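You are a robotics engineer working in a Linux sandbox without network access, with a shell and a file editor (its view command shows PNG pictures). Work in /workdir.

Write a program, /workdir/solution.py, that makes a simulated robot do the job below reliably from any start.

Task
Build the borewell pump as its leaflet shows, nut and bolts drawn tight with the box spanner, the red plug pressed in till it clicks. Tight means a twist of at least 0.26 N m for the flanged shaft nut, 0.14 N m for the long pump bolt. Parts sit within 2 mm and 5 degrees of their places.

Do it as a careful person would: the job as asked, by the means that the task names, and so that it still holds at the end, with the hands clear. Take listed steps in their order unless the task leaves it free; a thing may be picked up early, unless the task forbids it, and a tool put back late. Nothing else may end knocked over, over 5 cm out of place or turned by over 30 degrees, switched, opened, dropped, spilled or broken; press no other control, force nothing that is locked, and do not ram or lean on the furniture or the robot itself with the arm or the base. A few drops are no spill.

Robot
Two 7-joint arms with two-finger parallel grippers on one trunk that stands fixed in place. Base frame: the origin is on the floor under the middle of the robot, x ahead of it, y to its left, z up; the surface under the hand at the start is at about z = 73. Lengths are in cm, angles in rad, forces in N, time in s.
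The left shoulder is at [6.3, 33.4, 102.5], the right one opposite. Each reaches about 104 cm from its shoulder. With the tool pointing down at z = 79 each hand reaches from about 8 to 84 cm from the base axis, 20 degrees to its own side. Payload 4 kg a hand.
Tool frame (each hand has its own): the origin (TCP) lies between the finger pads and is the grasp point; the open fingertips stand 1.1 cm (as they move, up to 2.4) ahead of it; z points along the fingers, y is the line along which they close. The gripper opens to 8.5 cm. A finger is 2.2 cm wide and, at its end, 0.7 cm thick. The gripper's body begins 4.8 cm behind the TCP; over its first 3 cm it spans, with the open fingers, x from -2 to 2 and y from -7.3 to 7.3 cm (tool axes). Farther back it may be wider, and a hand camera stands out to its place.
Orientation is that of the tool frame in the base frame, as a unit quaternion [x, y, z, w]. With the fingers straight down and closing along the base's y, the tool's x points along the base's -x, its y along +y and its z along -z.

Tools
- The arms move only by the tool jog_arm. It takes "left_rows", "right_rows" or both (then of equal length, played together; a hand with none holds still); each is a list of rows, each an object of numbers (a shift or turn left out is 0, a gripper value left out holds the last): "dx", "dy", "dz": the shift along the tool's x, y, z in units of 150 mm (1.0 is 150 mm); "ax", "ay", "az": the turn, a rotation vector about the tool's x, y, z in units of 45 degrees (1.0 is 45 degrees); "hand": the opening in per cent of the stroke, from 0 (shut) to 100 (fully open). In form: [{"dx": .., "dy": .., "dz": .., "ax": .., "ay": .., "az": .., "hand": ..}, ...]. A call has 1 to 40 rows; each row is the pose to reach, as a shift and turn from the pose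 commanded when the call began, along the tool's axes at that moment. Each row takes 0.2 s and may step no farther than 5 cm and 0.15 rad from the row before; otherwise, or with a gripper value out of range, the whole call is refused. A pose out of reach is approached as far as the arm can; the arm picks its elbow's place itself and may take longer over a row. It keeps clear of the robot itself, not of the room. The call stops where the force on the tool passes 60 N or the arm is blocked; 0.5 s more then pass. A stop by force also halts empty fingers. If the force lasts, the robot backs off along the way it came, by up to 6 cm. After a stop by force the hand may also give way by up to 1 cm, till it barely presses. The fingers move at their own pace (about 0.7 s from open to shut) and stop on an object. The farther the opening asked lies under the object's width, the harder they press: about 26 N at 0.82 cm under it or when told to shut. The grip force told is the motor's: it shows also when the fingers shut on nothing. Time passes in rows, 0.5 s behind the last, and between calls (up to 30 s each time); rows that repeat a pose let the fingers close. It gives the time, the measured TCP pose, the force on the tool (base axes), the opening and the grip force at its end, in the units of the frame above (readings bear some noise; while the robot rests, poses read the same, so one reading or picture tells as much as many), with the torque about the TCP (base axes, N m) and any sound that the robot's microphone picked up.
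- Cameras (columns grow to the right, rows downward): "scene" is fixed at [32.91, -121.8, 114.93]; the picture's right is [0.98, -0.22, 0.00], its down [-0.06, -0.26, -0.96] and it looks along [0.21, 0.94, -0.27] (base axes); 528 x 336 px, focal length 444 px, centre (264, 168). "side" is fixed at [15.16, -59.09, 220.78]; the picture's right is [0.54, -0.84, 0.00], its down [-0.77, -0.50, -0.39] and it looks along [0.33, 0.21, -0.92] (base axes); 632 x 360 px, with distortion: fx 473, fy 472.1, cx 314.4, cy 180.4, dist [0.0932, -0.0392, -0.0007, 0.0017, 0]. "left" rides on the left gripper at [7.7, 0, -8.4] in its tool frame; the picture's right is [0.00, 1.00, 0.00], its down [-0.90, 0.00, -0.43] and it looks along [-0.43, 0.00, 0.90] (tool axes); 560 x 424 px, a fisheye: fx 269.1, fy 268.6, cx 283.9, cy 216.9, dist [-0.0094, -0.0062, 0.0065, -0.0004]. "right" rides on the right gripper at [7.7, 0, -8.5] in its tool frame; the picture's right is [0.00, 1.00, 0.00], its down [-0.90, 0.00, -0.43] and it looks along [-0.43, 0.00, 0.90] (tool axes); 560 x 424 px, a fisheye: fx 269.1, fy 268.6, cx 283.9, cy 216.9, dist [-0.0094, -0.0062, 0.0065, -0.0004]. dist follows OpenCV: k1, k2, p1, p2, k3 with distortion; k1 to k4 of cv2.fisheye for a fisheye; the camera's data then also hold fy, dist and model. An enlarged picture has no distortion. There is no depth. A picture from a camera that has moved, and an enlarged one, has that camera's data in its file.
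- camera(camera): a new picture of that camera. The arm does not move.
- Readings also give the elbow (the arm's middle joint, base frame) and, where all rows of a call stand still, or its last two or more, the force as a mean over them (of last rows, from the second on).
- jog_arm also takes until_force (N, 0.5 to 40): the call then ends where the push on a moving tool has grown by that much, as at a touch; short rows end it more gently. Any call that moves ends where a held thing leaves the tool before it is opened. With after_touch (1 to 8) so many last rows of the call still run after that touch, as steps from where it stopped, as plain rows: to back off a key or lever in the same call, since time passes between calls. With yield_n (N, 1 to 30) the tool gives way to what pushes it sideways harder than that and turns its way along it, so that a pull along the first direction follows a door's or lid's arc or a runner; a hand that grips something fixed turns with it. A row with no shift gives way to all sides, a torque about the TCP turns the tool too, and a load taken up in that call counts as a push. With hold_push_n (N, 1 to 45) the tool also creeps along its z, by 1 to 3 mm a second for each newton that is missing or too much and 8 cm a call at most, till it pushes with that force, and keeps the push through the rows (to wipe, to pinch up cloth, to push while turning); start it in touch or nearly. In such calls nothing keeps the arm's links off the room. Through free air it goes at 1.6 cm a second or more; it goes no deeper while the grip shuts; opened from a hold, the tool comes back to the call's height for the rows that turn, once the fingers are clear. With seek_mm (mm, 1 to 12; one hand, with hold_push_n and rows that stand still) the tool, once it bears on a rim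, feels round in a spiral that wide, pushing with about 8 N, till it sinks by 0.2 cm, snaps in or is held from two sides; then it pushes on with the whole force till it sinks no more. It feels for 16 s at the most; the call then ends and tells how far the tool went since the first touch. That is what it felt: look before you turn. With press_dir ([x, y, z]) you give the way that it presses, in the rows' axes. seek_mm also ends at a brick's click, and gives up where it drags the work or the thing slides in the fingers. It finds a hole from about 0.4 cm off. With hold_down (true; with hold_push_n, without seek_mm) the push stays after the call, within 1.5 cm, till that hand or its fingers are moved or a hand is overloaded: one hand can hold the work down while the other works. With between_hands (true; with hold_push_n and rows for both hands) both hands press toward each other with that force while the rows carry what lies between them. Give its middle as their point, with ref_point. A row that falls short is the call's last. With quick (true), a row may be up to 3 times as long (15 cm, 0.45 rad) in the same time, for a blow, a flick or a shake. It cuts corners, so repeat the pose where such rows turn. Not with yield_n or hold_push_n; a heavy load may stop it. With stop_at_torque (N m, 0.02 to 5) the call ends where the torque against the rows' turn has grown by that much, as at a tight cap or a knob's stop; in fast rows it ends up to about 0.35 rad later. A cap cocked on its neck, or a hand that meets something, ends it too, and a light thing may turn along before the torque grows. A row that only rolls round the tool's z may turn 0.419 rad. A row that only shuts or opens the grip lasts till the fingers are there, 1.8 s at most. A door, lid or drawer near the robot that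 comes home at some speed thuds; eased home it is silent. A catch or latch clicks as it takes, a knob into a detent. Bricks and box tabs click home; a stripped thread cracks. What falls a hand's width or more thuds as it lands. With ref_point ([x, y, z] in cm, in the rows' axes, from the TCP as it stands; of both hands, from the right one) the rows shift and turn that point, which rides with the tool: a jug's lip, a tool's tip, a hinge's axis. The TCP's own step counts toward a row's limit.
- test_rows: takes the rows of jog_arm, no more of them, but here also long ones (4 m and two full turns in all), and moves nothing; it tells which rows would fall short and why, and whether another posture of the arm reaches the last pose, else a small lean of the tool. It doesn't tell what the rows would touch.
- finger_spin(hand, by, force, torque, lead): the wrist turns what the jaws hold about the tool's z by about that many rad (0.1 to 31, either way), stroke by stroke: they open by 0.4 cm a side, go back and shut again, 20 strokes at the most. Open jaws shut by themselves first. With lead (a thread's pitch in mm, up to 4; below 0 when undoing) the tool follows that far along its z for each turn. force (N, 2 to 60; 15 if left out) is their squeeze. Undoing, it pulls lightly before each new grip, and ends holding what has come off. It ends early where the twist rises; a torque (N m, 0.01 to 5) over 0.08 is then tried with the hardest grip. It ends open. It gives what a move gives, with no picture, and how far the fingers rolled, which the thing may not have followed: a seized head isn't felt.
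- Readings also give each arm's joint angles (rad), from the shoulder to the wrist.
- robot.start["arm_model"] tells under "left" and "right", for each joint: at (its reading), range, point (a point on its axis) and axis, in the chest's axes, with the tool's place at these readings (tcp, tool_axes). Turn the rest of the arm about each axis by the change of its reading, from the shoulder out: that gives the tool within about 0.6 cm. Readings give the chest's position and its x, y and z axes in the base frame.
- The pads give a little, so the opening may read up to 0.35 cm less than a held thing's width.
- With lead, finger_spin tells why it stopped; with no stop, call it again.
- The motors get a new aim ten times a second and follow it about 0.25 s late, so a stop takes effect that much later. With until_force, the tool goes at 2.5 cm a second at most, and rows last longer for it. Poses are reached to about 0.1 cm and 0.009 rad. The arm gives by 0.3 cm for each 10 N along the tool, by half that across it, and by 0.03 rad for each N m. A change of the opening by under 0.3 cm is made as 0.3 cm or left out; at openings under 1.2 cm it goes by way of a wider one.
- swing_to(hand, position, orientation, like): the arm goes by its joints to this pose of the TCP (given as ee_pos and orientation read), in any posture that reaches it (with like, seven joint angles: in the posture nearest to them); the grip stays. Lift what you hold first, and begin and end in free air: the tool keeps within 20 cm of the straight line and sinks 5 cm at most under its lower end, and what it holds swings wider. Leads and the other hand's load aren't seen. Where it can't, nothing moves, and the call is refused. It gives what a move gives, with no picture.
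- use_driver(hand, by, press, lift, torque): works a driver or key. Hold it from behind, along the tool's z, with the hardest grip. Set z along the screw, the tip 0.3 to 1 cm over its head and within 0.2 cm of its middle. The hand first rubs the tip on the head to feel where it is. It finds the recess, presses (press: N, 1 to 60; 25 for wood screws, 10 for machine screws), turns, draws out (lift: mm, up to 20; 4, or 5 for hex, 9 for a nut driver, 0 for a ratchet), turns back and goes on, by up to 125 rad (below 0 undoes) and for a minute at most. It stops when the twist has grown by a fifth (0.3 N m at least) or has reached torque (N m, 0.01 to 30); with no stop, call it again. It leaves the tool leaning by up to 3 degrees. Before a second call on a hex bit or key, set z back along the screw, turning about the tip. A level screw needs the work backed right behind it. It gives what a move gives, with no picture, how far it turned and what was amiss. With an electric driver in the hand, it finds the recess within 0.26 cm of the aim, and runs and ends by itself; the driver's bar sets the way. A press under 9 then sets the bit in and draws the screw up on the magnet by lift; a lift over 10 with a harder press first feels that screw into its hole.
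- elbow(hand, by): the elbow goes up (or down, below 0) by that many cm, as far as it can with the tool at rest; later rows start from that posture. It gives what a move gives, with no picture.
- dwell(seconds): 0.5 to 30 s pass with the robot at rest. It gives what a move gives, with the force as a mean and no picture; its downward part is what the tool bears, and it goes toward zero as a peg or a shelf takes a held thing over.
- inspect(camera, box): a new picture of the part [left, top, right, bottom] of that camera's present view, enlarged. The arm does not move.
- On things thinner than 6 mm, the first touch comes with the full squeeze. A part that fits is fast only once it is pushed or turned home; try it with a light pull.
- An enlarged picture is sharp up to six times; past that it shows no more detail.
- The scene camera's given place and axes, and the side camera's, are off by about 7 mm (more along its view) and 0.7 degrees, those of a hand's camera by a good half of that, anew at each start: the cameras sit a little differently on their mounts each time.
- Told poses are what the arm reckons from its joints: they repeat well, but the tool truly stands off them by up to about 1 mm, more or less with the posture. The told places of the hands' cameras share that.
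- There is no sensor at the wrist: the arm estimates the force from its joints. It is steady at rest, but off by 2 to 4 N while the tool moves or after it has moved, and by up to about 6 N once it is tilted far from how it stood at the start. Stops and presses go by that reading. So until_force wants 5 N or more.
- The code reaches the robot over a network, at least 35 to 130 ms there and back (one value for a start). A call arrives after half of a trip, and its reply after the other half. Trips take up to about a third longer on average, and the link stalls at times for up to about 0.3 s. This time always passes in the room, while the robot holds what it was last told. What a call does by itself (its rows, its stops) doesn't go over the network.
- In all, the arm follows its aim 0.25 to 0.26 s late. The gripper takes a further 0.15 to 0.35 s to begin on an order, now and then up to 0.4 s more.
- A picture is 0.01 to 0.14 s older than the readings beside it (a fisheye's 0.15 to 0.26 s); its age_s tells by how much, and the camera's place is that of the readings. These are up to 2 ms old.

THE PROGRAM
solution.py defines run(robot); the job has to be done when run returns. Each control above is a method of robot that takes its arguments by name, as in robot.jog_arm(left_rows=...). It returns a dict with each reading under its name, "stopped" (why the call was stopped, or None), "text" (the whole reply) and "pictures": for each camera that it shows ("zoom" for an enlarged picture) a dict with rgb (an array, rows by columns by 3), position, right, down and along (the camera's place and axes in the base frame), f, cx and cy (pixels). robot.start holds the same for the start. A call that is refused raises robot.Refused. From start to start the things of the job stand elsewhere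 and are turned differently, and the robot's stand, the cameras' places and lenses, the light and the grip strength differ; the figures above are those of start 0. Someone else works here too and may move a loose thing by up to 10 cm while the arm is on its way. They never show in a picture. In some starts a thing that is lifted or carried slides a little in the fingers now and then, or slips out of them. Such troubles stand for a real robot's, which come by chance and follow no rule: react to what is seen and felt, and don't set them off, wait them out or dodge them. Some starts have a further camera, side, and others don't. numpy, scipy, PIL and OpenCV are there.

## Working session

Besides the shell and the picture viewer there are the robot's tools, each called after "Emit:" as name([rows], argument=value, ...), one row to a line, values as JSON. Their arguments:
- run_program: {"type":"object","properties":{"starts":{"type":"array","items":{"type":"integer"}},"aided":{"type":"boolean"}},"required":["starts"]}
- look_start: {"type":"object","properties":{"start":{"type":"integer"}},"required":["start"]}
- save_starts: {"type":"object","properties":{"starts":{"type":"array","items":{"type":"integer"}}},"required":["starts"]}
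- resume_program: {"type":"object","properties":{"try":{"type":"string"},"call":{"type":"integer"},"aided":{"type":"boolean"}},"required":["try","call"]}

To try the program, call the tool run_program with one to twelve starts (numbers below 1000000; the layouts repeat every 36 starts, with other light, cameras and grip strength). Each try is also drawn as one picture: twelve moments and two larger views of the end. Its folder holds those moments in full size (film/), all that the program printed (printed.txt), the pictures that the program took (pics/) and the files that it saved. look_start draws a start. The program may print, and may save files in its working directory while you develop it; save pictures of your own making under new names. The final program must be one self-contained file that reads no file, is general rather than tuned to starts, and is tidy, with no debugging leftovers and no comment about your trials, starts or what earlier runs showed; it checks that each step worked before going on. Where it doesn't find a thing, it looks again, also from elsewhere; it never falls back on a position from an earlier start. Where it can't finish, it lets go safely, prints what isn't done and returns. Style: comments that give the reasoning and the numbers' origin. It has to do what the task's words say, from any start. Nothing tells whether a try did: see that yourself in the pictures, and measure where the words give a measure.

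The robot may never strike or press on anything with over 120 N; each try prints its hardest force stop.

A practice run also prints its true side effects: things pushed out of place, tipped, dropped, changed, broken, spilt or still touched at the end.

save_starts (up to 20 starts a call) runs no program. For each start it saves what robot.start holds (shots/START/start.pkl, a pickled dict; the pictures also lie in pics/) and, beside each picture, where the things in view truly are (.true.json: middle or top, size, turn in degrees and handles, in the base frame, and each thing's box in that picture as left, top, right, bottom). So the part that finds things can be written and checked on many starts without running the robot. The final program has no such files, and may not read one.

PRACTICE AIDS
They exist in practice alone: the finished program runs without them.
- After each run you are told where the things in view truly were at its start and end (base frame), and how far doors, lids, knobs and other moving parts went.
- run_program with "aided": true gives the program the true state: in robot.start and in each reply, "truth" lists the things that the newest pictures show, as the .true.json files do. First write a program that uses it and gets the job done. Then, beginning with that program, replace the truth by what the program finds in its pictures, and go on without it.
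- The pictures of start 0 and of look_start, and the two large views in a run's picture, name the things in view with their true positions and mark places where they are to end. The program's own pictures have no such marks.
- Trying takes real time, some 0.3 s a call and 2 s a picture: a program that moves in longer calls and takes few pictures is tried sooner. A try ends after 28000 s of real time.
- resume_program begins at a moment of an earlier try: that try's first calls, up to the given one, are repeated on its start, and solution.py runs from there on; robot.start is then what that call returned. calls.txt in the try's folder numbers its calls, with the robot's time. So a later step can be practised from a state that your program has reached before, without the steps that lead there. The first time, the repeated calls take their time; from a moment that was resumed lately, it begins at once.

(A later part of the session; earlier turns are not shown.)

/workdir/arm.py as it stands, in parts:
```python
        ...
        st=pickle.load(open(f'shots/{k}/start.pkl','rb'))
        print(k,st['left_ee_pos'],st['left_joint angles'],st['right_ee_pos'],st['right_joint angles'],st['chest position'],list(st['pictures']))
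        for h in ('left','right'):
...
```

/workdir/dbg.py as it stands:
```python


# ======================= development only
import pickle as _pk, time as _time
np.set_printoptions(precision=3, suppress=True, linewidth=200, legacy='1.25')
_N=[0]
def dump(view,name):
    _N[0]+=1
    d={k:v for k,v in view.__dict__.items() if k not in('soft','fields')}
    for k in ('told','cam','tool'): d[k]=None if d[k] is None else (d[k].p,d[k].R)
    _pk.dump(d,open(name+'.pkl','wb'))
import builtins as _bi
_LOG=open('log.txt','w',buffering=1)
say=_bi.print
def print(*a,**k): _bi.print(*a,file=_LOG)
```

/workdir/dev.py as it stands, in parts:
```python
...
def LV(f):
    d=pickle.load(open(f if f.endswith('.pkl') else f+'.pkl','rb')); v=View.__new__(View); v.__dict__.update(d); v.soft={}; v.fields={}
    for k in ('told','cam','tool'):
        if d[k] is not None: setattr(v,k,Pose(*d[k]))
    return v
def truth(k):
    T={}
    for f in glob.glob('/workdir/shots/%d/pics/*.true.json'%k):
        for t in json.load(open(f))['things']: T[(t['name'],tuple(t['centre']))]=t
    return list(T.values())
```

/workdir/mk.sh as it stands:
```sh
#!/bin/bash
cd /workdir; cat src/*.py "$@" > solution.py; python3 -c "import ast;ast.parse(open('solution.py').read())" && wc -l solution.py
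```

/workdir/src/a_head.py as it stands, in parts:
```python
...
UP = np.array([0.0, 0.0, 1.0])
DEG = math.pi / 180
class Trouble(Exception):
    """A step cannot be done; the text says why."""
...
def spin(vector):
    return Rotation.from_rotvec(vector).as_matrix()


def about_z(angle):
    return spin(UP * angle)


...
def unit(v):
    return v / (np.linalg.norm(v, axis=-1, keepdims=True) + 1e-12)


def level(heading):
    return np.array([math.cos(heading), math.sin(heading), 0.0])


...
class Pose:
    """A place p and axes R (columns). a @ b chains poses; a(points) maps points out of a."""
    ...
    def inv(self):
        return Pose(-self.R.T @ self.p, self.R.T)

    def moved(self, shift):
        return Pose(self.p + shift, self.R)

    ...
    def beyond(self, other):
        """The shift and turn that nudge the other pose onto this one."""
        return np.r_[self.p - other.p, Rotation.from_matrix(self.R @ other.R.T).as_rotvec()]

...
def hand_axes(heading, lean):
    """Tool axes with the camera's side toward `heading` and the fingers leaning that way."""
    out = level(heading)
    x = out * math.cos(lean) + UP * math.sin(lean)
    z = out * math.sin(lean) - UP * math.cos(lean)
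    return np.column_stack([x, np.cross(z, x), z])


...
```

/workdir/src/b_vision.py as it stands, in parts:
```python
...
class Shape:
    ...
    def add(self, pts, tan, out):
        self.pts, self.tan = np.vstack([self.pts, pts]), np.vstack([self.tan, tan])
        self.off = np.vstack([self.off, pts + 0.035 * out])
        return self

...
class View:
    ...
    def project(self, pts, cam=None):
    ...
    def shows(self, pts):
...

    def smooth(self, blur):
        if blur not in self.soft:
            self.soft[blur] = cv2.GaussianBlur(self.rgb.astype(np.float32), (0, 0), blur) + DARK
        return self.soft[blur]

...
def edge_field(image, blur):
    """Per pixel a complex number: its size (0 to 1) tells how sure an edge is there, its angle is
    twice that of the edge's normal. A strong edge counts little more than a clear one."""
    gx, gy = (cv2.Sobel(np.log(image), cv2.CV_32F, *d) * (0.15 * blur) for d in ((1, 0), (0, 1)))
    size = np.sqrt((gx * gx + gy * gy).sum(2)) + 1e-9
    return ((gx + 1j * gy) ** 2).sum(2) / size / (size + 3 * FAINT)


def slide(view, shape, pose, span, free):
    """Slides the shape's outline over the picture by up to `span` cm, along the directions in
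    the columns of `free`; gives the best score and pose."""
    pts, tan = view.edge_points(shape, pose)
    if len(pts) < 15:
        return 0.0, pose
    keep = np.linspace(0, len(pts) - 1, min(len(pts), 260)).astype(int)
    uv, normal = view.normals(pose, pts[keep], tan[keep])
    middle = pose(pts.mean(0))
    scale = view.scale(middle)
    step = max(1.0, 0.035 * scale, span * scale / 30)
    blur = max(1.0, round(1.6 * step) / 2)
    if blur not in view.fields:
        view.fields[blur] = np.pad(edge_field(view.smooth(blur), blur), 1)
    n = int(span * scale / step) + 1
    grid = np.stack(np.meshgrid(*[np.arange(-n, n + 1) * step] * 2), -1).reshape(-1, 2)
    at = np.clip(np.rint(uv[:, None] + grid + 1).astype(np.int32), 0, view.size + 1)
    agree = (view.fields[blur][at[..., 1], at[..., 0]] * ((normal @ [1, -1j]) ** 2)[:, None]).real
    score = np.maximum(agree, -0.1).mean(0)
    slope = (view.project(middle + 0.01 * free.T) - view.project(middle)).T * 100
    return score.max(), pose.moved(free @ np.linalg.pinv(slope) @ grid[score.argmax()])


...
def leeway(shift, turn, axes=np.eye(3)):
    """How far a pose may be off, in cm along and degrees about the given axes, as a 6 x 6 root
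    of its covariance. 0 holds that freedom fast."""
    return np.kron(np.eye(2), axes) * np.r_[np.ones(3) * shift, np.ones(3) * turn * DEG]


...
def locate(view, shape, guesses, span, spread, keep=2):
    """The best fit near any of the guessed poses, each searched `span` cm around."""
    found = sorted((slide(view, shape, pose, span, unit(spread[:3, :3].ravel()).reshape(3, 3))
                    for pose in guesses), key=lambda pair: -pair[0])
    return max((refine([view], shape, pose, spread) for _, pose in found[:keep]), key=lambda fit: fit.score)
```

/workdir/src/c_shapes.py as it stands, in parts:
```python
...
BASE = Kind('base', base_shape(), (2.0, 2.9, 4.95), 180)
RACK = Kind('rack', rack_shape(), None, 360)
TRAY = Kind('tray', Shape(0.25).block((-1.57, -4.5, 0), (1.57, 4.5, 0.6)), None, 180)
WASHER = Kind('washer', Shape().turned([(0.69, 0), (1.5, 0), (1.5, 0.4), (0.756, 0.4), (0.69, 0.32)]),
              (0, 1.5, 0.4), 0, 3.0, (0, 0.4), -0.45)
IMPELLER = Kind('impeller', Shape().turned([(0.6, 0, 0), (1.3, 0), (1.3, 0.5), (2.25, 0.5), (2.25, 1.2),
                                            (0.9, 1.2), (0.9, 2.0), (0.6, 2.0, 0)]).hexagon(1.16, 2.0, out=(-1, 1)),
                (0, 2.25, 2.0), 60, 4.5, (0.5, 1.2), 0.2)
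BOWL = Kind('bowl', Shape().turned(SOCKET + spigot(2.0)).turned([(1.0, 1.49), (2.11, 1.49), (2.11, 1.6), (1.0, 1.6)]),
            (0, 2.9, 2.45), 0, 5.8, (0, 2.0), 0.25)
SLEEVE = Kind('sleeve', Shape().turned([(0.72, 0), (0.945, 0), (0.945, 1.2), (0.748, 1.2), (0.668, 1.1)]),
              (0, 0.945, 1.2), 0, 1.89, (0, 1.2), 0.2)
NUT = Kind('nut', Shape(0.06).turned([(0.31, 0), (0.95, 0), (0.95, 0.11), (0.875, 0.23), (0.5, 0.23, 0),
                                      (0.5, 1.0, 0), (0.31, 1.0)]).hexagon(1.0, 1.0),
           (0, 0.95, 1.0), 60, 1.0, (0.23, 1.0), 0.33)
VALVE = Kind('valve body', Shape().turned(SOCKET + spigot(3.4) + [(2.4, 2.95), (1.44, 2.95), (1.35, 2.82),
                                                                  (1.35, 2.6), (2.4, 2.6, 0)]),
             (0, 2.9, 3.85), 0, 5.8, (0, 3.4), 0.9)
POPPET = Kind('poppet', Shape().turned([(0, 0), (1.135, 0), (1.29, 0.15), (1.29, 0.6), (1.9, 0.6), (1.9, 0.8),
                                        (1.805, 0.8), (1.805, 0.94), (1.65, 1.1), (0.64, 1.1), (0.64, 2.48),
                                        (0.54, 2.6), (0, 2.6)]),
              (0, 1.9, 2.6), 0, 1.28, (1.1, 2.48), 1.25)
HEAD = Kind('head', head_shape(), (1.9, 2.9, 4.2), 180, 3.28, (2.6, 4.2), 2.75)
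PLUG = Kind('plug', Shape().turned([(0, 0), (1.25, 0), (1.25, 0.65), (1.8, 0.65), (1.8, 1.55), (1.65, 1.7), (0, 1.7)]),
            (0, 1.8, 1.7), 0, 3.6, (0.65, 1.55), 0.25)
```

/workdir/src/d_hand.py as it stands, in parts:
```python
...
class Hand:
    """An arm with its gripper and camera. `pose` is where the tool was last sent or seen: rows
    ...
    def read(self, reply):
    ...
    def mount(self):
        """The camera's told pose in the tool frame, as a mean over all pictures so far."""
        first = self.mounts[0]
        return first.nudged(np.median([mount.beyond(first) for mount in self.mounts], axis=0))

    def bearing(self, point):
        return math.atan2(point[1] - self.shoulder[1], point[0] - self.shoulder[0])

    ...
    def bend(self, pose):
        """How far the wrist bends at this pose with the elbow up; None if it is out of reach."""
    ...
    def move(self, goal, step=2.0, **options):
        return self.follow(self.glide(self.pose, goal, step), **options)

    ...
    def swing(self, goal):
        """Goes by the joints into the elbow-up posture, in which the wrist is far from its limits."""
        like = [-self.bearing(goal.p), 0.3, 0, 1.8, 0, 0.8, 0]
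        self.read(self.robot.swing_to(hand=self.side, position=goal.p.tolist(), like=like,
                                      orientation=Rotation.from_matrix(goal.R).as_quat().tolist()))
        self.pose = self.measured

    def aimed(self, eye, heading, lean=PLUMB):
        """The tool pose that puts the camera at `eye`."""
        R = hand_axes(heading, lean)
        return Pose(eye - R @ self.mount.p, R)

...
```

View /workdir/v/a.png

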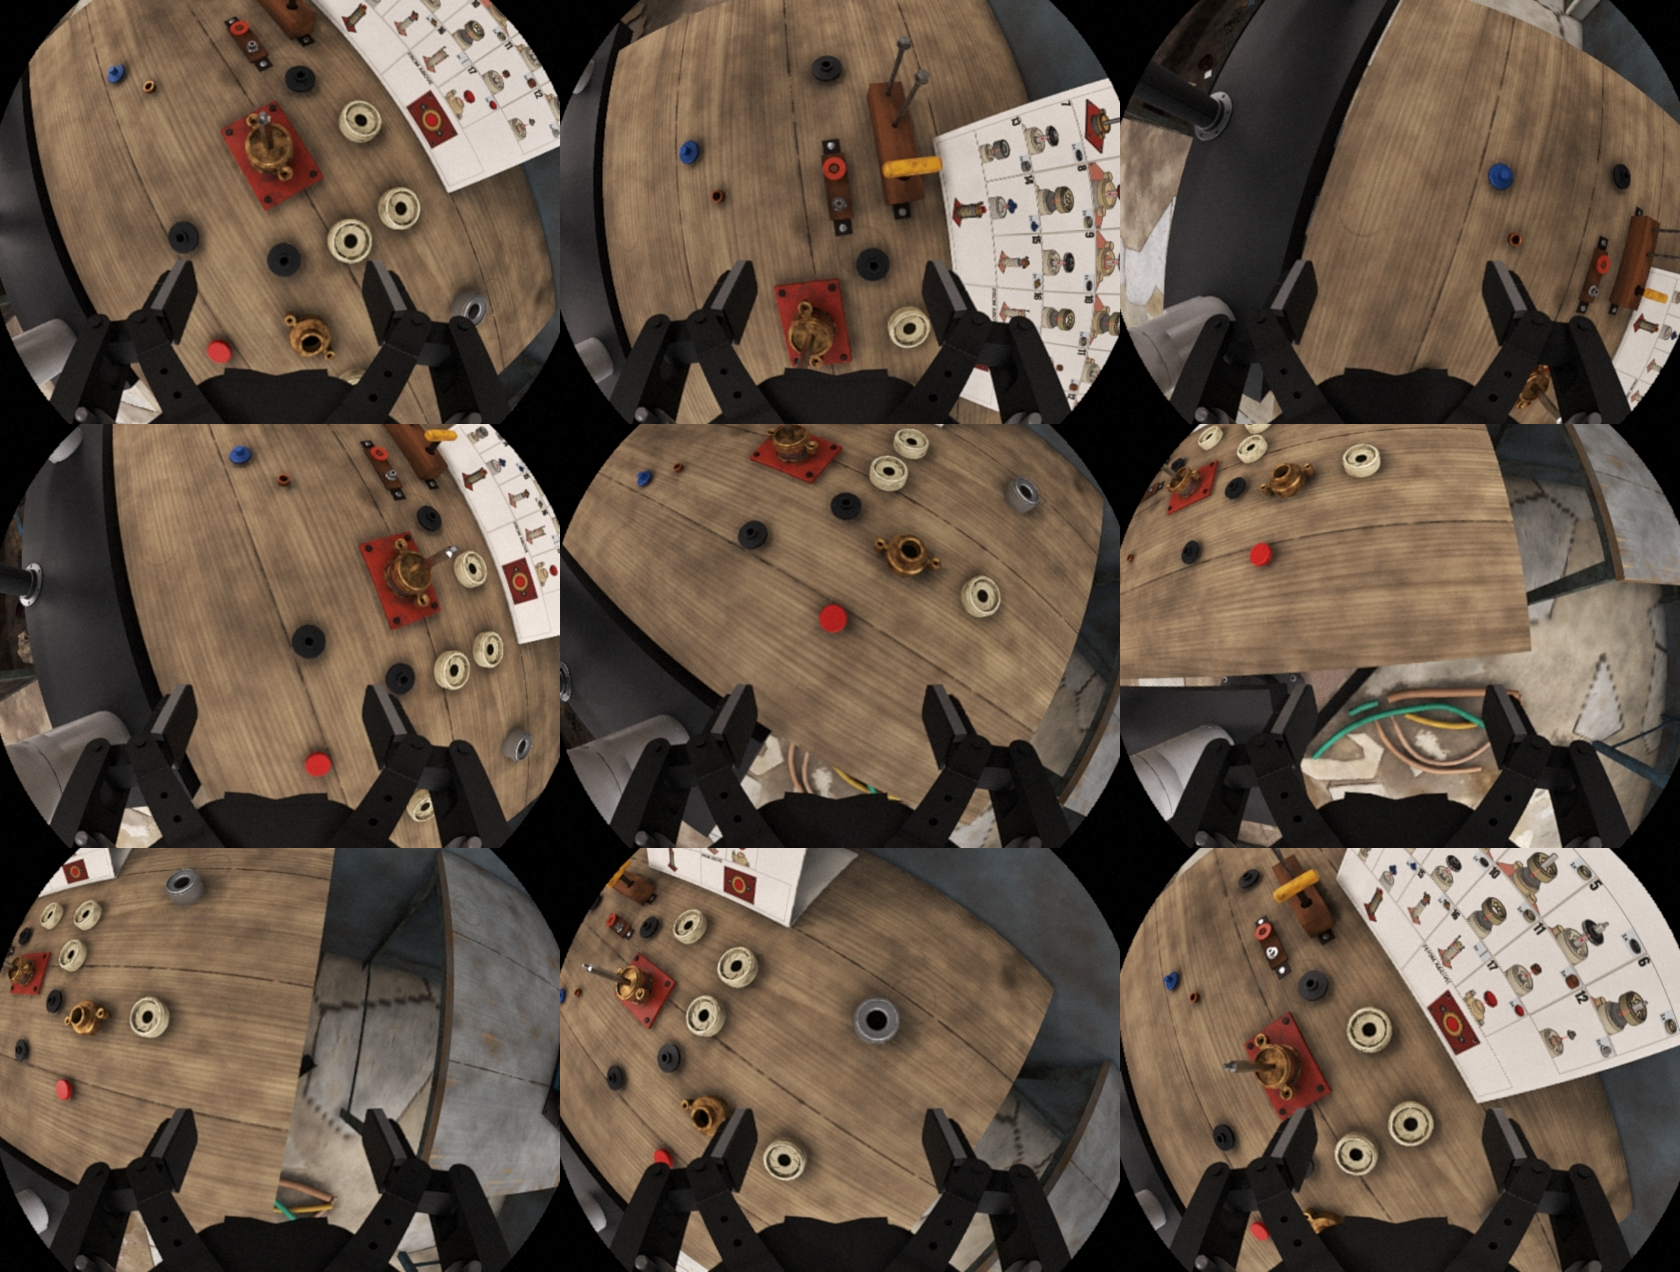

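```bash
cd /workdir && python3 - <<'E'
s=open('src/b_vision.py').read()
s=s.replace('''    found = sorted((slide(view, shape, pose, span, unit(spread[:3, :3].ravel()).reshape(3, 3))
                    for pose in guesses), key=lambda pair: -pair[0])''','''    found = sorted((slide(view, shape, pose, span, spread[:3, :3]) for pose in guesses), key=lambda pair: -pair[0])''')
s=s.replace("slope = (view.project(middle + 0.01 * free.T) - view.project(middle)).T * 100","slope = (view.project(middle + 0.001 * free.T) - view.project(middle)).T * 1000")
s=s.replace('''    def smooth(self, blur):''','''    def flattened(self, z, reach=36, grain=0.125):
        """The level plane at height z, seen from above out to `reach` cm from under the camera:
        its picture, where that is valid, and each pixel's place."""
        steps = np.arange(-reach, reach, grain)
        x, y = np.meshgrid(self.cam.p[0] + steps, self.cam.p[1] + steps)
        places = np.dstack([x, y, z + 0 * x])
        coarse = places[4::8, 4::8]
        valid = self.shows(coarse.reshape(-1, 3)).reshape(coarse.shape[:2])
        image = cv2.remap(self.smooth(0.6), np.float32(self.project(places)), None, cv2.INTER_LINEAR,
                          borderMode=cv2.BORDER_REPLICATE)
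        return image, np.kron(valid, np.ones((8, 8))) > 0, places

    def smooth(self, blur):''')
s+='''

def sightings(view, shape, height, period, floor, least=0.3):
    """Poses on the level `floor` at which the shape's edges at that height show in the picture,
    each with the share of them that shows. Colour plays no part, so the light does not matter."""
    image, valid, places = view.flattened(floor + height)
    grain = places[0, 1, 0] - places[0, 0, 0]
    field = edge_field(cv2.GaussianBlur(image, (0, 0), 1.0), 1.2) * valid
    rim = np.abs(shape.pts[:, 2] - height) < 0.005
    yaws = np.arange(0, period, 5 * DEG) if period else [0.0]
    scores = []
    for yaw in yaws:
        pts, tan = shape.pts[rim] @ about_z(yaw).T, shape.tan[rim] @ about_z(yaw).T
        half = int(np.abs(pts[:, :2]).max() / grain) + 2
        col, row = np.rint(pts[:, :2].T / grain + half).astype(int)
        kernel = np.zeros((2 * half + 1, 2 * half + 1), np.complex64)
        np.add.at(kernel, (row, col), -(tan[:, 0] + 1j * tan[:, 1]) ** 2 / len(pts))
        scores.append(sum(cv2.filter2D(np.float32(part(field)), -1, part(kernel)) for part in (np.real, np.imag)))
    best = np.max(scores, axis=0)
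    peaks = np.argwhere((best > least) & (best == cv2.dilate(best, np.ones((17, 17)))))
    return sorted(((float(best[r, c]), Pose(places[r, c] - height * UP, about_z(yaws[np.argmax([s[r, c] for s in scores])])))
                   for r, c in peaks), key=lambda pair: -pair[0])
'''
open('src/b_vision.py','w').write(s)
E
cat > t1.py <<'E'
from dev import *
K={'base':(BASE,.55,0),'rack':(RACK,4.4,0),'tray':(TRAY,.6,0),'impe':(IMPELLER,1.2,0),'bowl':(BOWL,2.0,0),'body':(VALVE,3.4,0),'head':(HEAD,2.35,0),'popp':(POPPET,.8,0),'plug':(PLUG,1.55,0),'slee':(SLEEVE,1.2,0),'wash':(WASHER,.4,1.5),'nut':(NUT,.11,1.2)}
T=truth(7)
def what(p):
    for t in T:
        if np.hypot(*(np.array(t['centre'])-p)[:2])<2: return t['name'].split()[-1][:4]
    return '?(%.0f,%.0f)'%tuple(p[:2])
for k in (0,1,4,7):
    v=LV('runs/009_start7/st%d'%k); print('station',k)
    for n,(kind,h,z) in K.items():
        t=time.time(); S=sightings(v,kind.shape,h,np.pi if n in('base','rack','tray') else 0,73+z); t=time.time()-t
        print('  ',n,'%.1fs'%t,len(S),' '.join('%s %.2f/%.2f'%(what(p.p),s,locate(v,kind.shape,[p],.5,leeway([.5,.5,.5],[0,0,3])).score) for s,p in S[:7]))
E
python3 t1.py
```

```text
station 0
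   base 2.0s 13 ?(57,-26) 0.41/0.65 ?(81,-29) 0.40/0.26 ?(82,-21) 0.37/0.21 ?(82,-35) 0.36/0.22 ?(82,-37) 0.33/0.17 ?(89,-29) 0.32/0.18 ?(84,-40) 0.32/0.13
   rack 1.7s 14 ?(77,-21) 0.39/0.36 ?(90,-25) 0.37/0.31 ?(83,-41) 0.36/0.23 ?(43,-20) 0.35/0.42 ?(89,-31) 0.34/0.35 ?(43,1) 0.34/0.46 ?(89,-33) 0.33/0.36
   tray 1.8s 46 ?(18,-18) 0.60/0.84 ?(18,-23) 0.60/0.92 ?(18,-22) 0.59/0.84 ?(18,-8) 0.59/0.76 ?(18,-5) 0.58/0.78 ?(18,-14) 0.57/0.82 ?(18,2) 0.57/0.76
   impe 0.1s 9 bowl 0.64/0.55 bowl 0.63/0.49 impe 0.61/0.61 bowl 0.60/0.51 impe 0.58/0.58 impe 0.56/0.61 head 0.42/0.44
   bowl 0.1s 11 bowl 0.70/0.49 bowl 0.63/0.54 bowl 0.61/0.58 ?(80,-33) 0.51/0.27 ?(80,-31) 0.49/0.28 ?(65,-19) 0.44/0.34 ?(58,-25) 0.43/0.38
   body 0.2s 10 bowl 0.74/0.45 bowl 0.64/0.45 bowl 0.61/0.45 ?(79,-33) 0.48/0.30 ?(79,-31) 0.48/0.30 ?(57,-25) 0.46/0.45 ?(65,-19) 0.40/0.33
   head 0.1s 11 bowl 0.79/0.33 bowl 0.68/0.35 bowl 0.65/0.39 ?(57,-25) 0.49/0.41 ?(80,-31) 0.48/0.28 ?(80,-33) 0.48/0.24 ?(65,-19) 0.40/0.28
   popp 0.1s 20 ?(81,-32) 0.66/0.48 bowl 0.59/0.56 bowl 0.50/0.43 bowl 0.49/0.52 head 0.49/0.45 impe 0.48/0.39 impe 0.46/0.36
   plug 0.1s 20 ?(80,-32) 0.69/0.48 bowl 0.59/0.48 bowl 0.51/0.49 head 0.49/0.54 impe 0.49/0.39 bowl 0.49/0.62 impe 0.45/0.35
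   slee 0.1s 37 bowl 0.87/0.43 bowl 0.87/0.44 bowl 0.86/0.48 head 0.64/0.43 ?(81,-32) 0.60/0.34 ?(63,-13) 0.58/0.51 nut 0.58/0.55
   wash 0.1s 16 head 0.61/0.47 ?(80,-32) 0.61/0.46 wash 0.55/0.64 bowl 0.49/0.35 impe 0.46/0.46 bowl 0.44/0.33 ?(42,1) 0.44/0.51
   nut 0.1s 36 bowl 0.86/0.63 bowl 0.85/0.64 bowl 0.84/0.61 ?(81,-32) 0.68/0.45 head 0.63/0.39 ?(63,-13) 0.60/0.51 ?(57,-29) 0.59/0.65
station 1
   base 1.4s 5 ?(57,-25) 0.45/0.62 bolt 0.34/0.27 ?(85,-4) 0.32/0.21 ?(73,-13) 0.32/0.22 ?(71,-11) 0.31/0.20
   rack 1.1s 12 bolt 0.36/0.36 ?(65,-22) 0.36/0.33 ?(71,-14) 0.36/0.33 bolt 0.34/0.36 ?(74,-15) 0.34/0.44 ?(84,2) 0.34/0.37 slee 0.33/0.41
   tray 1.4s 39 ?(63,-6) 0.46/0.71 ?(73,-8) 0.44/0.48 nut 0.42/0.52 wash 0.41/0.53 ?(76,-11) 0.39/0.56 ?(60,-6) 0.39/0.67 ?(76,0) 0.38/0.53
   impe 0.1s 7 impe 0.56/0.64 impe 0.54/0.62 bowl 0.53/0.49 popp 0.42/0.37 nut 0.37/0.40 wash 0.35/0.45 ?(96,-23) 0.30/0.51
   bowl 0.1s 6 ?(64,10) 0.50/0.35 bowl 0.49/0.51 ?(57,-26) 0.38/0.46 impe 0.37/0.42 ?(72,-9) 0.36/0.32 ?(44,2) 0.31/0.28
   body 0.1s 5 ?(64,9) 0.47/0.38 bowl 0.43/0.44 ?(57,-25) 0.38/0.46 ?(71,-9) 0.33/0.29 impe 0.32/0.29
   head 0.1s 5 bowl 0.47/0.37 ?(64,9) 0.46/0.31 ?(57,-25) 0.41/0.42 ?(71,-9) 0.32/0.24 impe 0.31/0.24
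   popp 0.1s 18 popp 0.60/0.70 impe 0.47/0.32 wash 0.46/0.41 bowl 0.44/0.44 impe 0.43/0.44 ?(88,-4) 0.43/0.38 bowl 0.42/0.39
   plug 0.1s 18 popp 0.62/0.65 wash 0.49/0.31 ?(88,-4) 0.47/0.43 bowl 0.46/0.51 impe 0.46/0.36 impe 0.43/0.41 bowl 0.42/0.40
   slee 0.1s 33 bowl 0.86/0.49 ?(92,-7) 0.65/0.43 ?(88,-12) 0.63/0.53 ?(92,-25) 0.62/0.52 ?(92,-16) 0.61/0.48 ?(90,-21) 0.59/0.61 nut 0.59/0.59
   wash 0.1s 15 wash 0.66/0.82 popp 0.56/0.46 ?(71,-11) 0.46/0.48 bowl 0.45/0.34 impe 0.42/0.43 ?(88,-4) 0.42/0.57 nut 0.41/0.49
   nut 0.1s 41 bowl 0.84/0.63 ?(92,-7) 0.65/0.55 nut 0.63/0.57 ?(88,-12) 0.62/0.62 slee 0.61/0.69 ?(64,-12) 0.58/0.39 ?(64,-1) 0.58/0.35
station 4
   base 2.3s 3 ?(56,-26) 0.39/0.52 ?(62,-77) 0.34/0.23 ?(53,-76) 0.32/0.27
   rack 1.8s 11 ?(52,-71) 0.38/0.51 ?(36,-52) 0.37/0.42 ?(36,-56) 0.33/0.44 ?(40,-22) 0.32/0.42 ?(47,-71) 0.32/0.46 ?(63,-77) 0.32/0.41 ?(61,-82) 0.31/0.43
   tray 2.0s 34 ?(62,-85) 0.48/0.51 ?(70,-85) 0.47/0.52 ?(60,-85) 0.47/0.51 ?(58,-85) 0.46/0.50 ?(64,-85) 0.45/0.47 ?(68,-85) 0.45/0.48 ?(53,-85) 0.45/0.58
   impe 0.2s 7 bowl 0.62/0.53 impe 0.59/0.58 impe 0.58/0.56 bowl 0.49/0.37 head 0.46/0.42 bowl 0.39/0.35 ?(37,-46) 0.36/0.32
   bowl 0.2s 8 bowl 0.60/0.59 ?(58,-41) 0.57/0.50 bowl 0.55/0.58 ?(66,-41) 0.46/0.39 ?(50,-40) 0.45/0.32 ?(40,-31) 0.44/0.43 head 0.41/0.43
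   body 0.2s 7 ?(49,-61) 0.59/0.44 ?(57,-42) 0.53/0.43 ?(65,-42) 0.45/0.40 ?(49,-40) 0.41/0.31 ?(40,-32) 0.40/0.35 ?(66,-41) 0.40/0.44 head 0.38/0.44
   head 0.2s 8 bowl 0.63/0.37 bowl 0.57/0.37 ?(66,-41) 0.49/0.32 ?(67,-41) 0.48/0.36 head 0.43/0.45 ?(49,-40) 0.41/0.25 ?(50,-40) 0.40/0.26
   popp 0.1s 10 ?(36,-46) 0.66/0.55 head 0.53/0.61 bowl 0.49/0.54 impe 0.47/0.37 bowl 0.46/0.44 impe 0.46/0.40 bowl 0.37/0.51
   plug 0.1s 10 ?(36,-46) 0.67/0.69 head 0.55/0.65 bowl 0.50/0.57 impe 0.49/0.38 bowl 0.47/0.53 head 0.47/0.49 impe 0.46/0.31
   slee 0.1s 12 bowl 0.86/0.48 bowl 0.84/0.56 bowl 0.83/0.61 head 0.67/0.38 ?(18,-47) 0.48/0.36 ?(58,-28) 0.47/0.62 ?(52,-21) 0.42/0.49
   wash 0.2s 9 head 0.62/0.50 bowl 0.47/0.39 bowl 0.45/0.48 impe 0.44/0.44 ?(67,-41) 0.43/0.43 impe 0.41/0.38 ?(36,-46) 0.41/0.32
   nut 0.2s 15 bowl 0.84/0.62 bowl 0.82/0.48 bowl 0.80/0.53 head 0.71/0.47 ?(58,-28) 0.48/0.69 ?(18,-48) 0.46/0.48 ?(52,-21) 0.42/0.47
station 7
   base 2.3s 9 ?(57,-27) 0.39/0.56 ?(85,-79) 0.34/0.21 ?(84,-39) 0.33/0.20 ?(83,-51) 0.32/0.20 ?(83,-77) 0.32/0.23 ?(91,-79) 0.32/0.22 ?(82,-90) 0.32/0.22
   rack 1.8s 9 ?(79,-38) 0.44/0.43 ?(84,-44) 0.41/0.38 ?(75,-73) 0.36/0.42 ?(79,-73) 0.36/0.49 ?(79,-31) 0.34/0.27 ?(79,-29) 0.33/0.30 ?(85,-79) 0.32/0.43
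   tray 2.1s 26 ?(80,-79) 0.38/0.54 ?(81,-28) 0.36/0.48 ?(82,-42) 0.36/0.54 ?(76,-28) 0.35/0.48 ?(76,-31) 0.34/0.52 ?(76,-32) 0.34/0.56 ?(84,-42) 0.33/0.57
   impe 0.2s 9 bowl 0.67/0.53 bowl 0.59/0.42 bowl 0.58/0.41 bowl 0.50/0.38 impe 0.49/0.44 impe 0.48/0.64 body 0.46/0.47
   bowl 0.2s 10 bowl 0.61/0.55 bowl 0.61/0.55 body 0.61/0.44 bowl 0.59/0.51 ?(43,-32) 0.50/0.35 ?(53,-41) 0.48/0.37 ?(70,-30) 0.47/0.45
   body 0.2s 10 bowl 0.63/0.45 body 0.61/0.52 bowl 0.59/0.41 bowl 0.57/0.42 ?(44,-33) 0.48/0.32 ?(53,-42) 0.46/0.37 ?(70,-30) 0.45/0.47
   head 0.2s 10 body 0.64/0.32 bowl 0.64/0.39 bowl 0.61/0.35 bowl 0.60/0.40 bowl 0.49/0.38 ?(43,-32) 0.47/0.30 ?(70,-30) 0.46/0.37
   popp 0.2s 12 bowl 0.53/0.42 body 0.52/0.42 bowl 0.50/0.44 bowl 0.47/0.42 bowl 0.44/0.49 impe 0.44/0.34 ?(80,-30) 0.43/0.52
   plug 0.2s 13 bowl 0.54/0.46 body 0.53/0.48 bowl 0.52/0.52 bowl 0.50/0.42 ?(80,-31) 0.45/0.57 bowl 0.45/0.57 impe 0.43/0.38
   slee 0.2s 17 bowl 0.88/0.45 bowl 0.87/0.49 bowl 0.86/0.49 bowl 0.83/0.64 head 0.59/0.36 ?(57,-27) 0.52/0.59 body 0.49/0.38
   wash 0.2s 10 body 0.53/0.42 head 0.49/0.46 bowl 0.48/0.39 bowl 0.46/0.48 bowl 0.45/0.41 bowl 0.45/0.39 impe 0.40/0.42
   nut 0.2s 17 bowl 0.86/0.65 bowl 0.85/0.57 bowl 0.83/0.58 bowl 0.80/0.55 body 0.76/0.38 head 0.71/0.36 ?(57,-28) 0.67/0.74
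```

```bash
cd /workdir && cat > src/e_calib.py <<'E'


def calibrate(hand, base, travel):
    """Finds how the hand's camera truly sits, from views of the base with the hand turned and
    leaned in several ways: only the true mount makes them all agree. Gives the base's pose."""
    views = []
    for turn, lean in ((60, 25), (90, 0), (30, 48), (0, 25), (-35, 25), (-60, 48), (-70, 25), (-90, 0), (0, 0)):
        R = hand_axes(hand.bearing(base.p) + turn * DEG * hand.inward, lean * DEG)
        camera = R @ hand.mount.R
        tool = Pose(base.p + 5 * UP - 27 * camera[:, 2] - R @ hand.mount.p, R)
        if hand.bend(tool) is not None:
            travel(tool)
            views.append(hand.look(base.p + 5 * UP, 8.5))
    for span, loose in ((2.0, 0.6), (0.3, 0.3)):
        fits = []
        for view in views:
            view.cam = view.told @ hand.fix
            guesses = [base.moved(k * loose * unit(view.cam.p - base.p)) for k in range(-3, 4)]
            fit = locate(view, BASE.shape, guesses, span, leeway(loose, 1.0), 3)
            if fit.score > 0.4:
                # The told pose of the tool is itself off by some 0.5 mm and 0.07 degrees.
                noise = fit.cov + leeway(0.05, 0.07) ** 2
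                fits.append((view.told, view.cam.inv() @ fit.pose, np.linalg.inv(np.linalg.cholesky(noise))))
        if len(fits) < 4:
            raise Trouble('the base does not show clearly enough to set the camera by')

        def unpack(x):
            return Pose(x[:3], spin(x[3:6])), Pose(base.p + x[6:9], about_z(base.yaw + x[9]))

        def misfit(x):
            fix, pose = unpack(x)
            prior = x[:6] / np.repeat([0.6, 0.6 * DEG], 3)  # How far the cameras are said to be off.
            return np.concatenate([prior] + [white @ (told @ fix @ seen).beyond(pose) for told, seen, white in fits])

        hand.fix, base = unpack(least_squares(misfit, np.zeros(10), loss='soft_l1', f_scale=2).x)
    return base
E
cat > ex2.py <<'E'
def run(robot):
    Lh,R=Hand(robot,'left'),Hand(robot,'right')
    Lh.move(Pose([42,42,113],Lh.pose.R),4)
    def st(a,rho,z=108): return R.aimed(np.r_[(R.shoulder+rho*level(a*DEG))[:2],z],(a+60)*DEG)
    R.swing(st(0,50,115))
    base=None
    for k,(a,rho) in enumerate([(0,48),(22,66),(45,45),(-10,32),(-38,52),(-20,68),(3,68)]):
        R.move(st(a,rho),4); v=R.look(); dump(v,'st%d'%k)
        if k==0:
            base=max((locate(v,BASE.shape,[p.moved(UP*dz) for dz in (-1,0,1)],.8,leeway(.5,[0,0,3])) for s,p in sightings(v,BASE.shape,.55,math.pi,73,.2)[:6]),key=lambda f:f.score)
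            print(base.pose.p,base.pose.yaw,base.score)
    lk=R.look
    def look(*a):
        v=lk(*a); dump(v,'cal%d'%_N[0]); print(R.joints); return v
    R.look=look
    b=calibrate(R,base.pose,lambda t:R.move(t,4))
    print('base',b.p,b.yaw/DEG,'fix',R.fix.beyond(Pose([0,0,0]))/np.repeat([1,DEG],3),'mount',R.mount.p)
    _pk.dump((R.fix.p,R.fix.R,b.p,b.R),open('fix.pkl','wb'))
    R.look=lk
    if abs(robot.start['right_ee_pos'][0]-51.89)<0.2:
        R.move(R.aimed(b.p+32*UP,1.1),4); R.look()
        rng=np.random.default_rng(0)
        for s in (0,0,.03,.03,.03,.1,.1,.1,.3,.3,.3,1,1,1,3,3,3):
            p0=R.pose; g=p0.moved(s*level(rng.uniform(0,7))); R.move(g); R.look(); print(s,R.pose.beyond(g)/np.repeat([1,DEG],3),R.force,R.torque)
E
./mk.sh dbg.py ex2.py
```

```text
707 solution.py
```

Emit:
run_program(starts=[7])

```text
start 7: the program ran to its end; ended at 136 s after 105 calls; force stops 0; side effects: none; picture: runs/010_start7/film.png
truly, at the start (base frame, cm): fibre thrust washer middle [63.7, -3.8, 74.7], turned -90.0 degrees; black stage impeller middle [64.7, 12.1, 74.0], turned 105.0 degrees; cream diffuser bowl middle [60.8, -40.7, 74.2], turned -102.0 degrees; black stage impeller middle [66.9, -17.1, 74.0], turned 158.0 degrees; cream diffuser bowl middle [70.9, -27.1, 74.2], turned 176.0 degrees; black stage impeller middle [51.8, -38.5, 74.0], turned 42.0 degrees; cream diffuser bowl middle [69.4, -40.6, 74.2], turned -176.0 degrees; black stage impeller middle [41.2, -29.0, 74.0], turned -38.0 degrees; cream diffuser bowl middle [51.0, -62.2, 74.2], turned 0.0 degrees; bronze shaft sleeve middle [46.5, -4.6, 73.6], turned 11.0 degrees; grey valve body middle [73.4, -61.7, 74.9], turned -15.0 degrees; blue valve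 poppet middle [41.8, 3.2, 74.3], turned 63.0 degrees; brass discharge head middle [49.5, -49.7, 75.1], turned -76.0 degrees; flanged shaft nut middle [63.6, -8.4, 74.7], turned -95.0 degrees; long pump bolt middle [71.8, 4.5, 81.7], turned -90.0 degrees; long pump bolt middle [72.2, 0.4, 81.7], turned -90.0 degrees
truly, at the end (base frame, cm): fibre thrust washer middle [63.7, -3.8, 74.7], turned -90.0 degrees; black stage impeller middle [64.7, 12.1, 74.0], turned 105.0 degrees; cream diffuser bowl middle [60.8, -40.7, 74.2], turned -102.0 degrees; black stage impeller middle [66.9, -17.1, 74.0], turned 158.0 degrees; cream diffuser bowl middle [70.9, -27.1, 74.2], turned 176.0 degrees; black stage impeller middle [51.8, -38.5, 74.0], turned 42.0 degrees; cream diffuser bowl middle [69.4, -40.6, 74.2], turned -176.0 degrees; black stage impeller middle [41.2, -29.0, 74.0], turned -38.0 degrees; cream diffuser bowl middle [51.0, -62.2, 74.2], turned 0.0 degrees; bronze shaft sleeve middle [46.5, -4.6, 73.6], turned 11.0 degrees; grey valve body middle [73.4, -61.7, 74.9], turned -15.0 degrees; blue valve poppet middle [41.8, 3.2, 74.3], turned 63.0 degrees; brass discharge head middle [49.5, -49.7, 75.1], turned -76.0 degrees; flanged shaft nut middle [63.6, -8.4, 74.7], turned -95.0 degrees; long pump bolt middle [71.8, 4.5, 81.7], turned -90.0 degrees; long pump bolt middle [72.2, 0.4, 81.7], turned -90.0 degrees
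```

```bash
cd /workdir && cat runs/010_start7/log.txt
```

```text
[ 57.146 -25.047  71.71 ] 0.002101033609612707 0.6572205628601219
[-0.778  0.761 -1.059  1.656  0.326  0.866  0.956]
[-0.248  0.773 -0.908  1.396  0.613  1.271  1.03 ]
[-1.237  0.796 -1.161  2.309  0.227 -0.026  0.866]
[ 0.082  0.307 -0.086  2.012  0.073  0.389 -0.054]
[ 0.771  0.4    0.524  1.915  0.182  0.559 -0.899]
[ 1.414  0.84   0.96   1.838  0.272  0.735 -1.749]
[ 0.934  0.628  0.74   1.614  0.03   0.939 -1.388]
[ 0.415  0.641  0.592  1.429 -0.368  1.185 -1.185]
[ 0.25   0.682  0.178  1.257 -0.117  1.213  0.091]
base [ 57.445 -24.993  73.01 ] -0.01767587127836751 fix [ 0.259 -0.053 -1.315  0.228 -0.121  0.064] mount [ 7.514  0.003 -8.114]
0 [-0.     0.    -0.002 -0.009 -0.004 -0.006] [-1.1  0.6 -1.2] [-0.07 -0.16  0.  ]
0 [-0.     0.003  0.001 -0.003  0.002 -0.003] [-1.   0.5 -1.2] [-0.07 -0.14  0.01]
0.03 [-0.029 -0.006  0.001 -0.003  0.002 -0.003] [-1.   0.6 -1.2] [-0.08 -0.15  0.  ]
0.03 [-0.029 -0.003  0.001 -0.001  0.    -0.004] [-0.9  0.4 -1. ] [-0.06 -0.12  0.  ]
0.03 [-0.025  0.018  0.001 -0.001  0.    -0.004] [-0.9  0.5 -1. ] [-0.07 -0.14  0.  ]
0.1 [-0.003  0.003 -0.001  0.015  0.016 -0.011] [-0.1  0.9 -2.6] [-0.11 -0.04  0.11]
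0.1 [ 0.051 -0.021 -0.01   0.002 -0.033 -0.003] [ 0.6  0.2 -2.2] [-0.03  0.04  0.15]
0.1 [ 0.008 -0.031  0.041 -0.021  0.023  0.003] [-0.4  0.5 -1.2] [-0.18 -0.01  0.07]
0.3 [-0.01   0.065 -0.031 -0.003 -0.021 -0.003] [-0.3  0.  -3.7] [ 0.11 -0.2   0.  ]
0.3 [ 0.037  0.002 -0.009  0.001  0.02   0.001] [-0.9  0.2 -1.8] [ 0.02 -0.27  0.1 ]
0.3 [-0.059 -0.012  0.    -0.023 -0.016  0.001] [-2.3  1.3 -2.6] [-0.09 -0.48 -0.01]
1 [ 0.019  0.008 -0.    -0.019  0.014  0.017] [-0.9  0.1 -3. ] [ 0.   -0.2   0.12]
1 [-0.042 -0.003 -0.041 -0.01   0.003 -0.011] [ 0.5 -0.1 -1.7] [-0.01 -0.18  0.01]
1 [ 0.05   0.049  0.028  0.004 -0.018 -0.014] [ 0.  -0.4 -0.7] [-0.11 -0.24  0.06]
3 [-0.016 -0.073 -0.01  -0.011  0.008  0.002] [-1.1 -1.1 -2.6] [ 0.21 -0.35  0.04]
3 [ 0.008  0.035  0.009  0.008 -0.013 -0.022] [-1.4 -0.1 -2.8] [ 0.14 -0.5  -0.02]
3 [ 0.028  0.013 -0.049 -0.013 -0.001  0.023] [-1.  -0.2 -3.7] [ 0.18 -0.39 -0.1 ]
```

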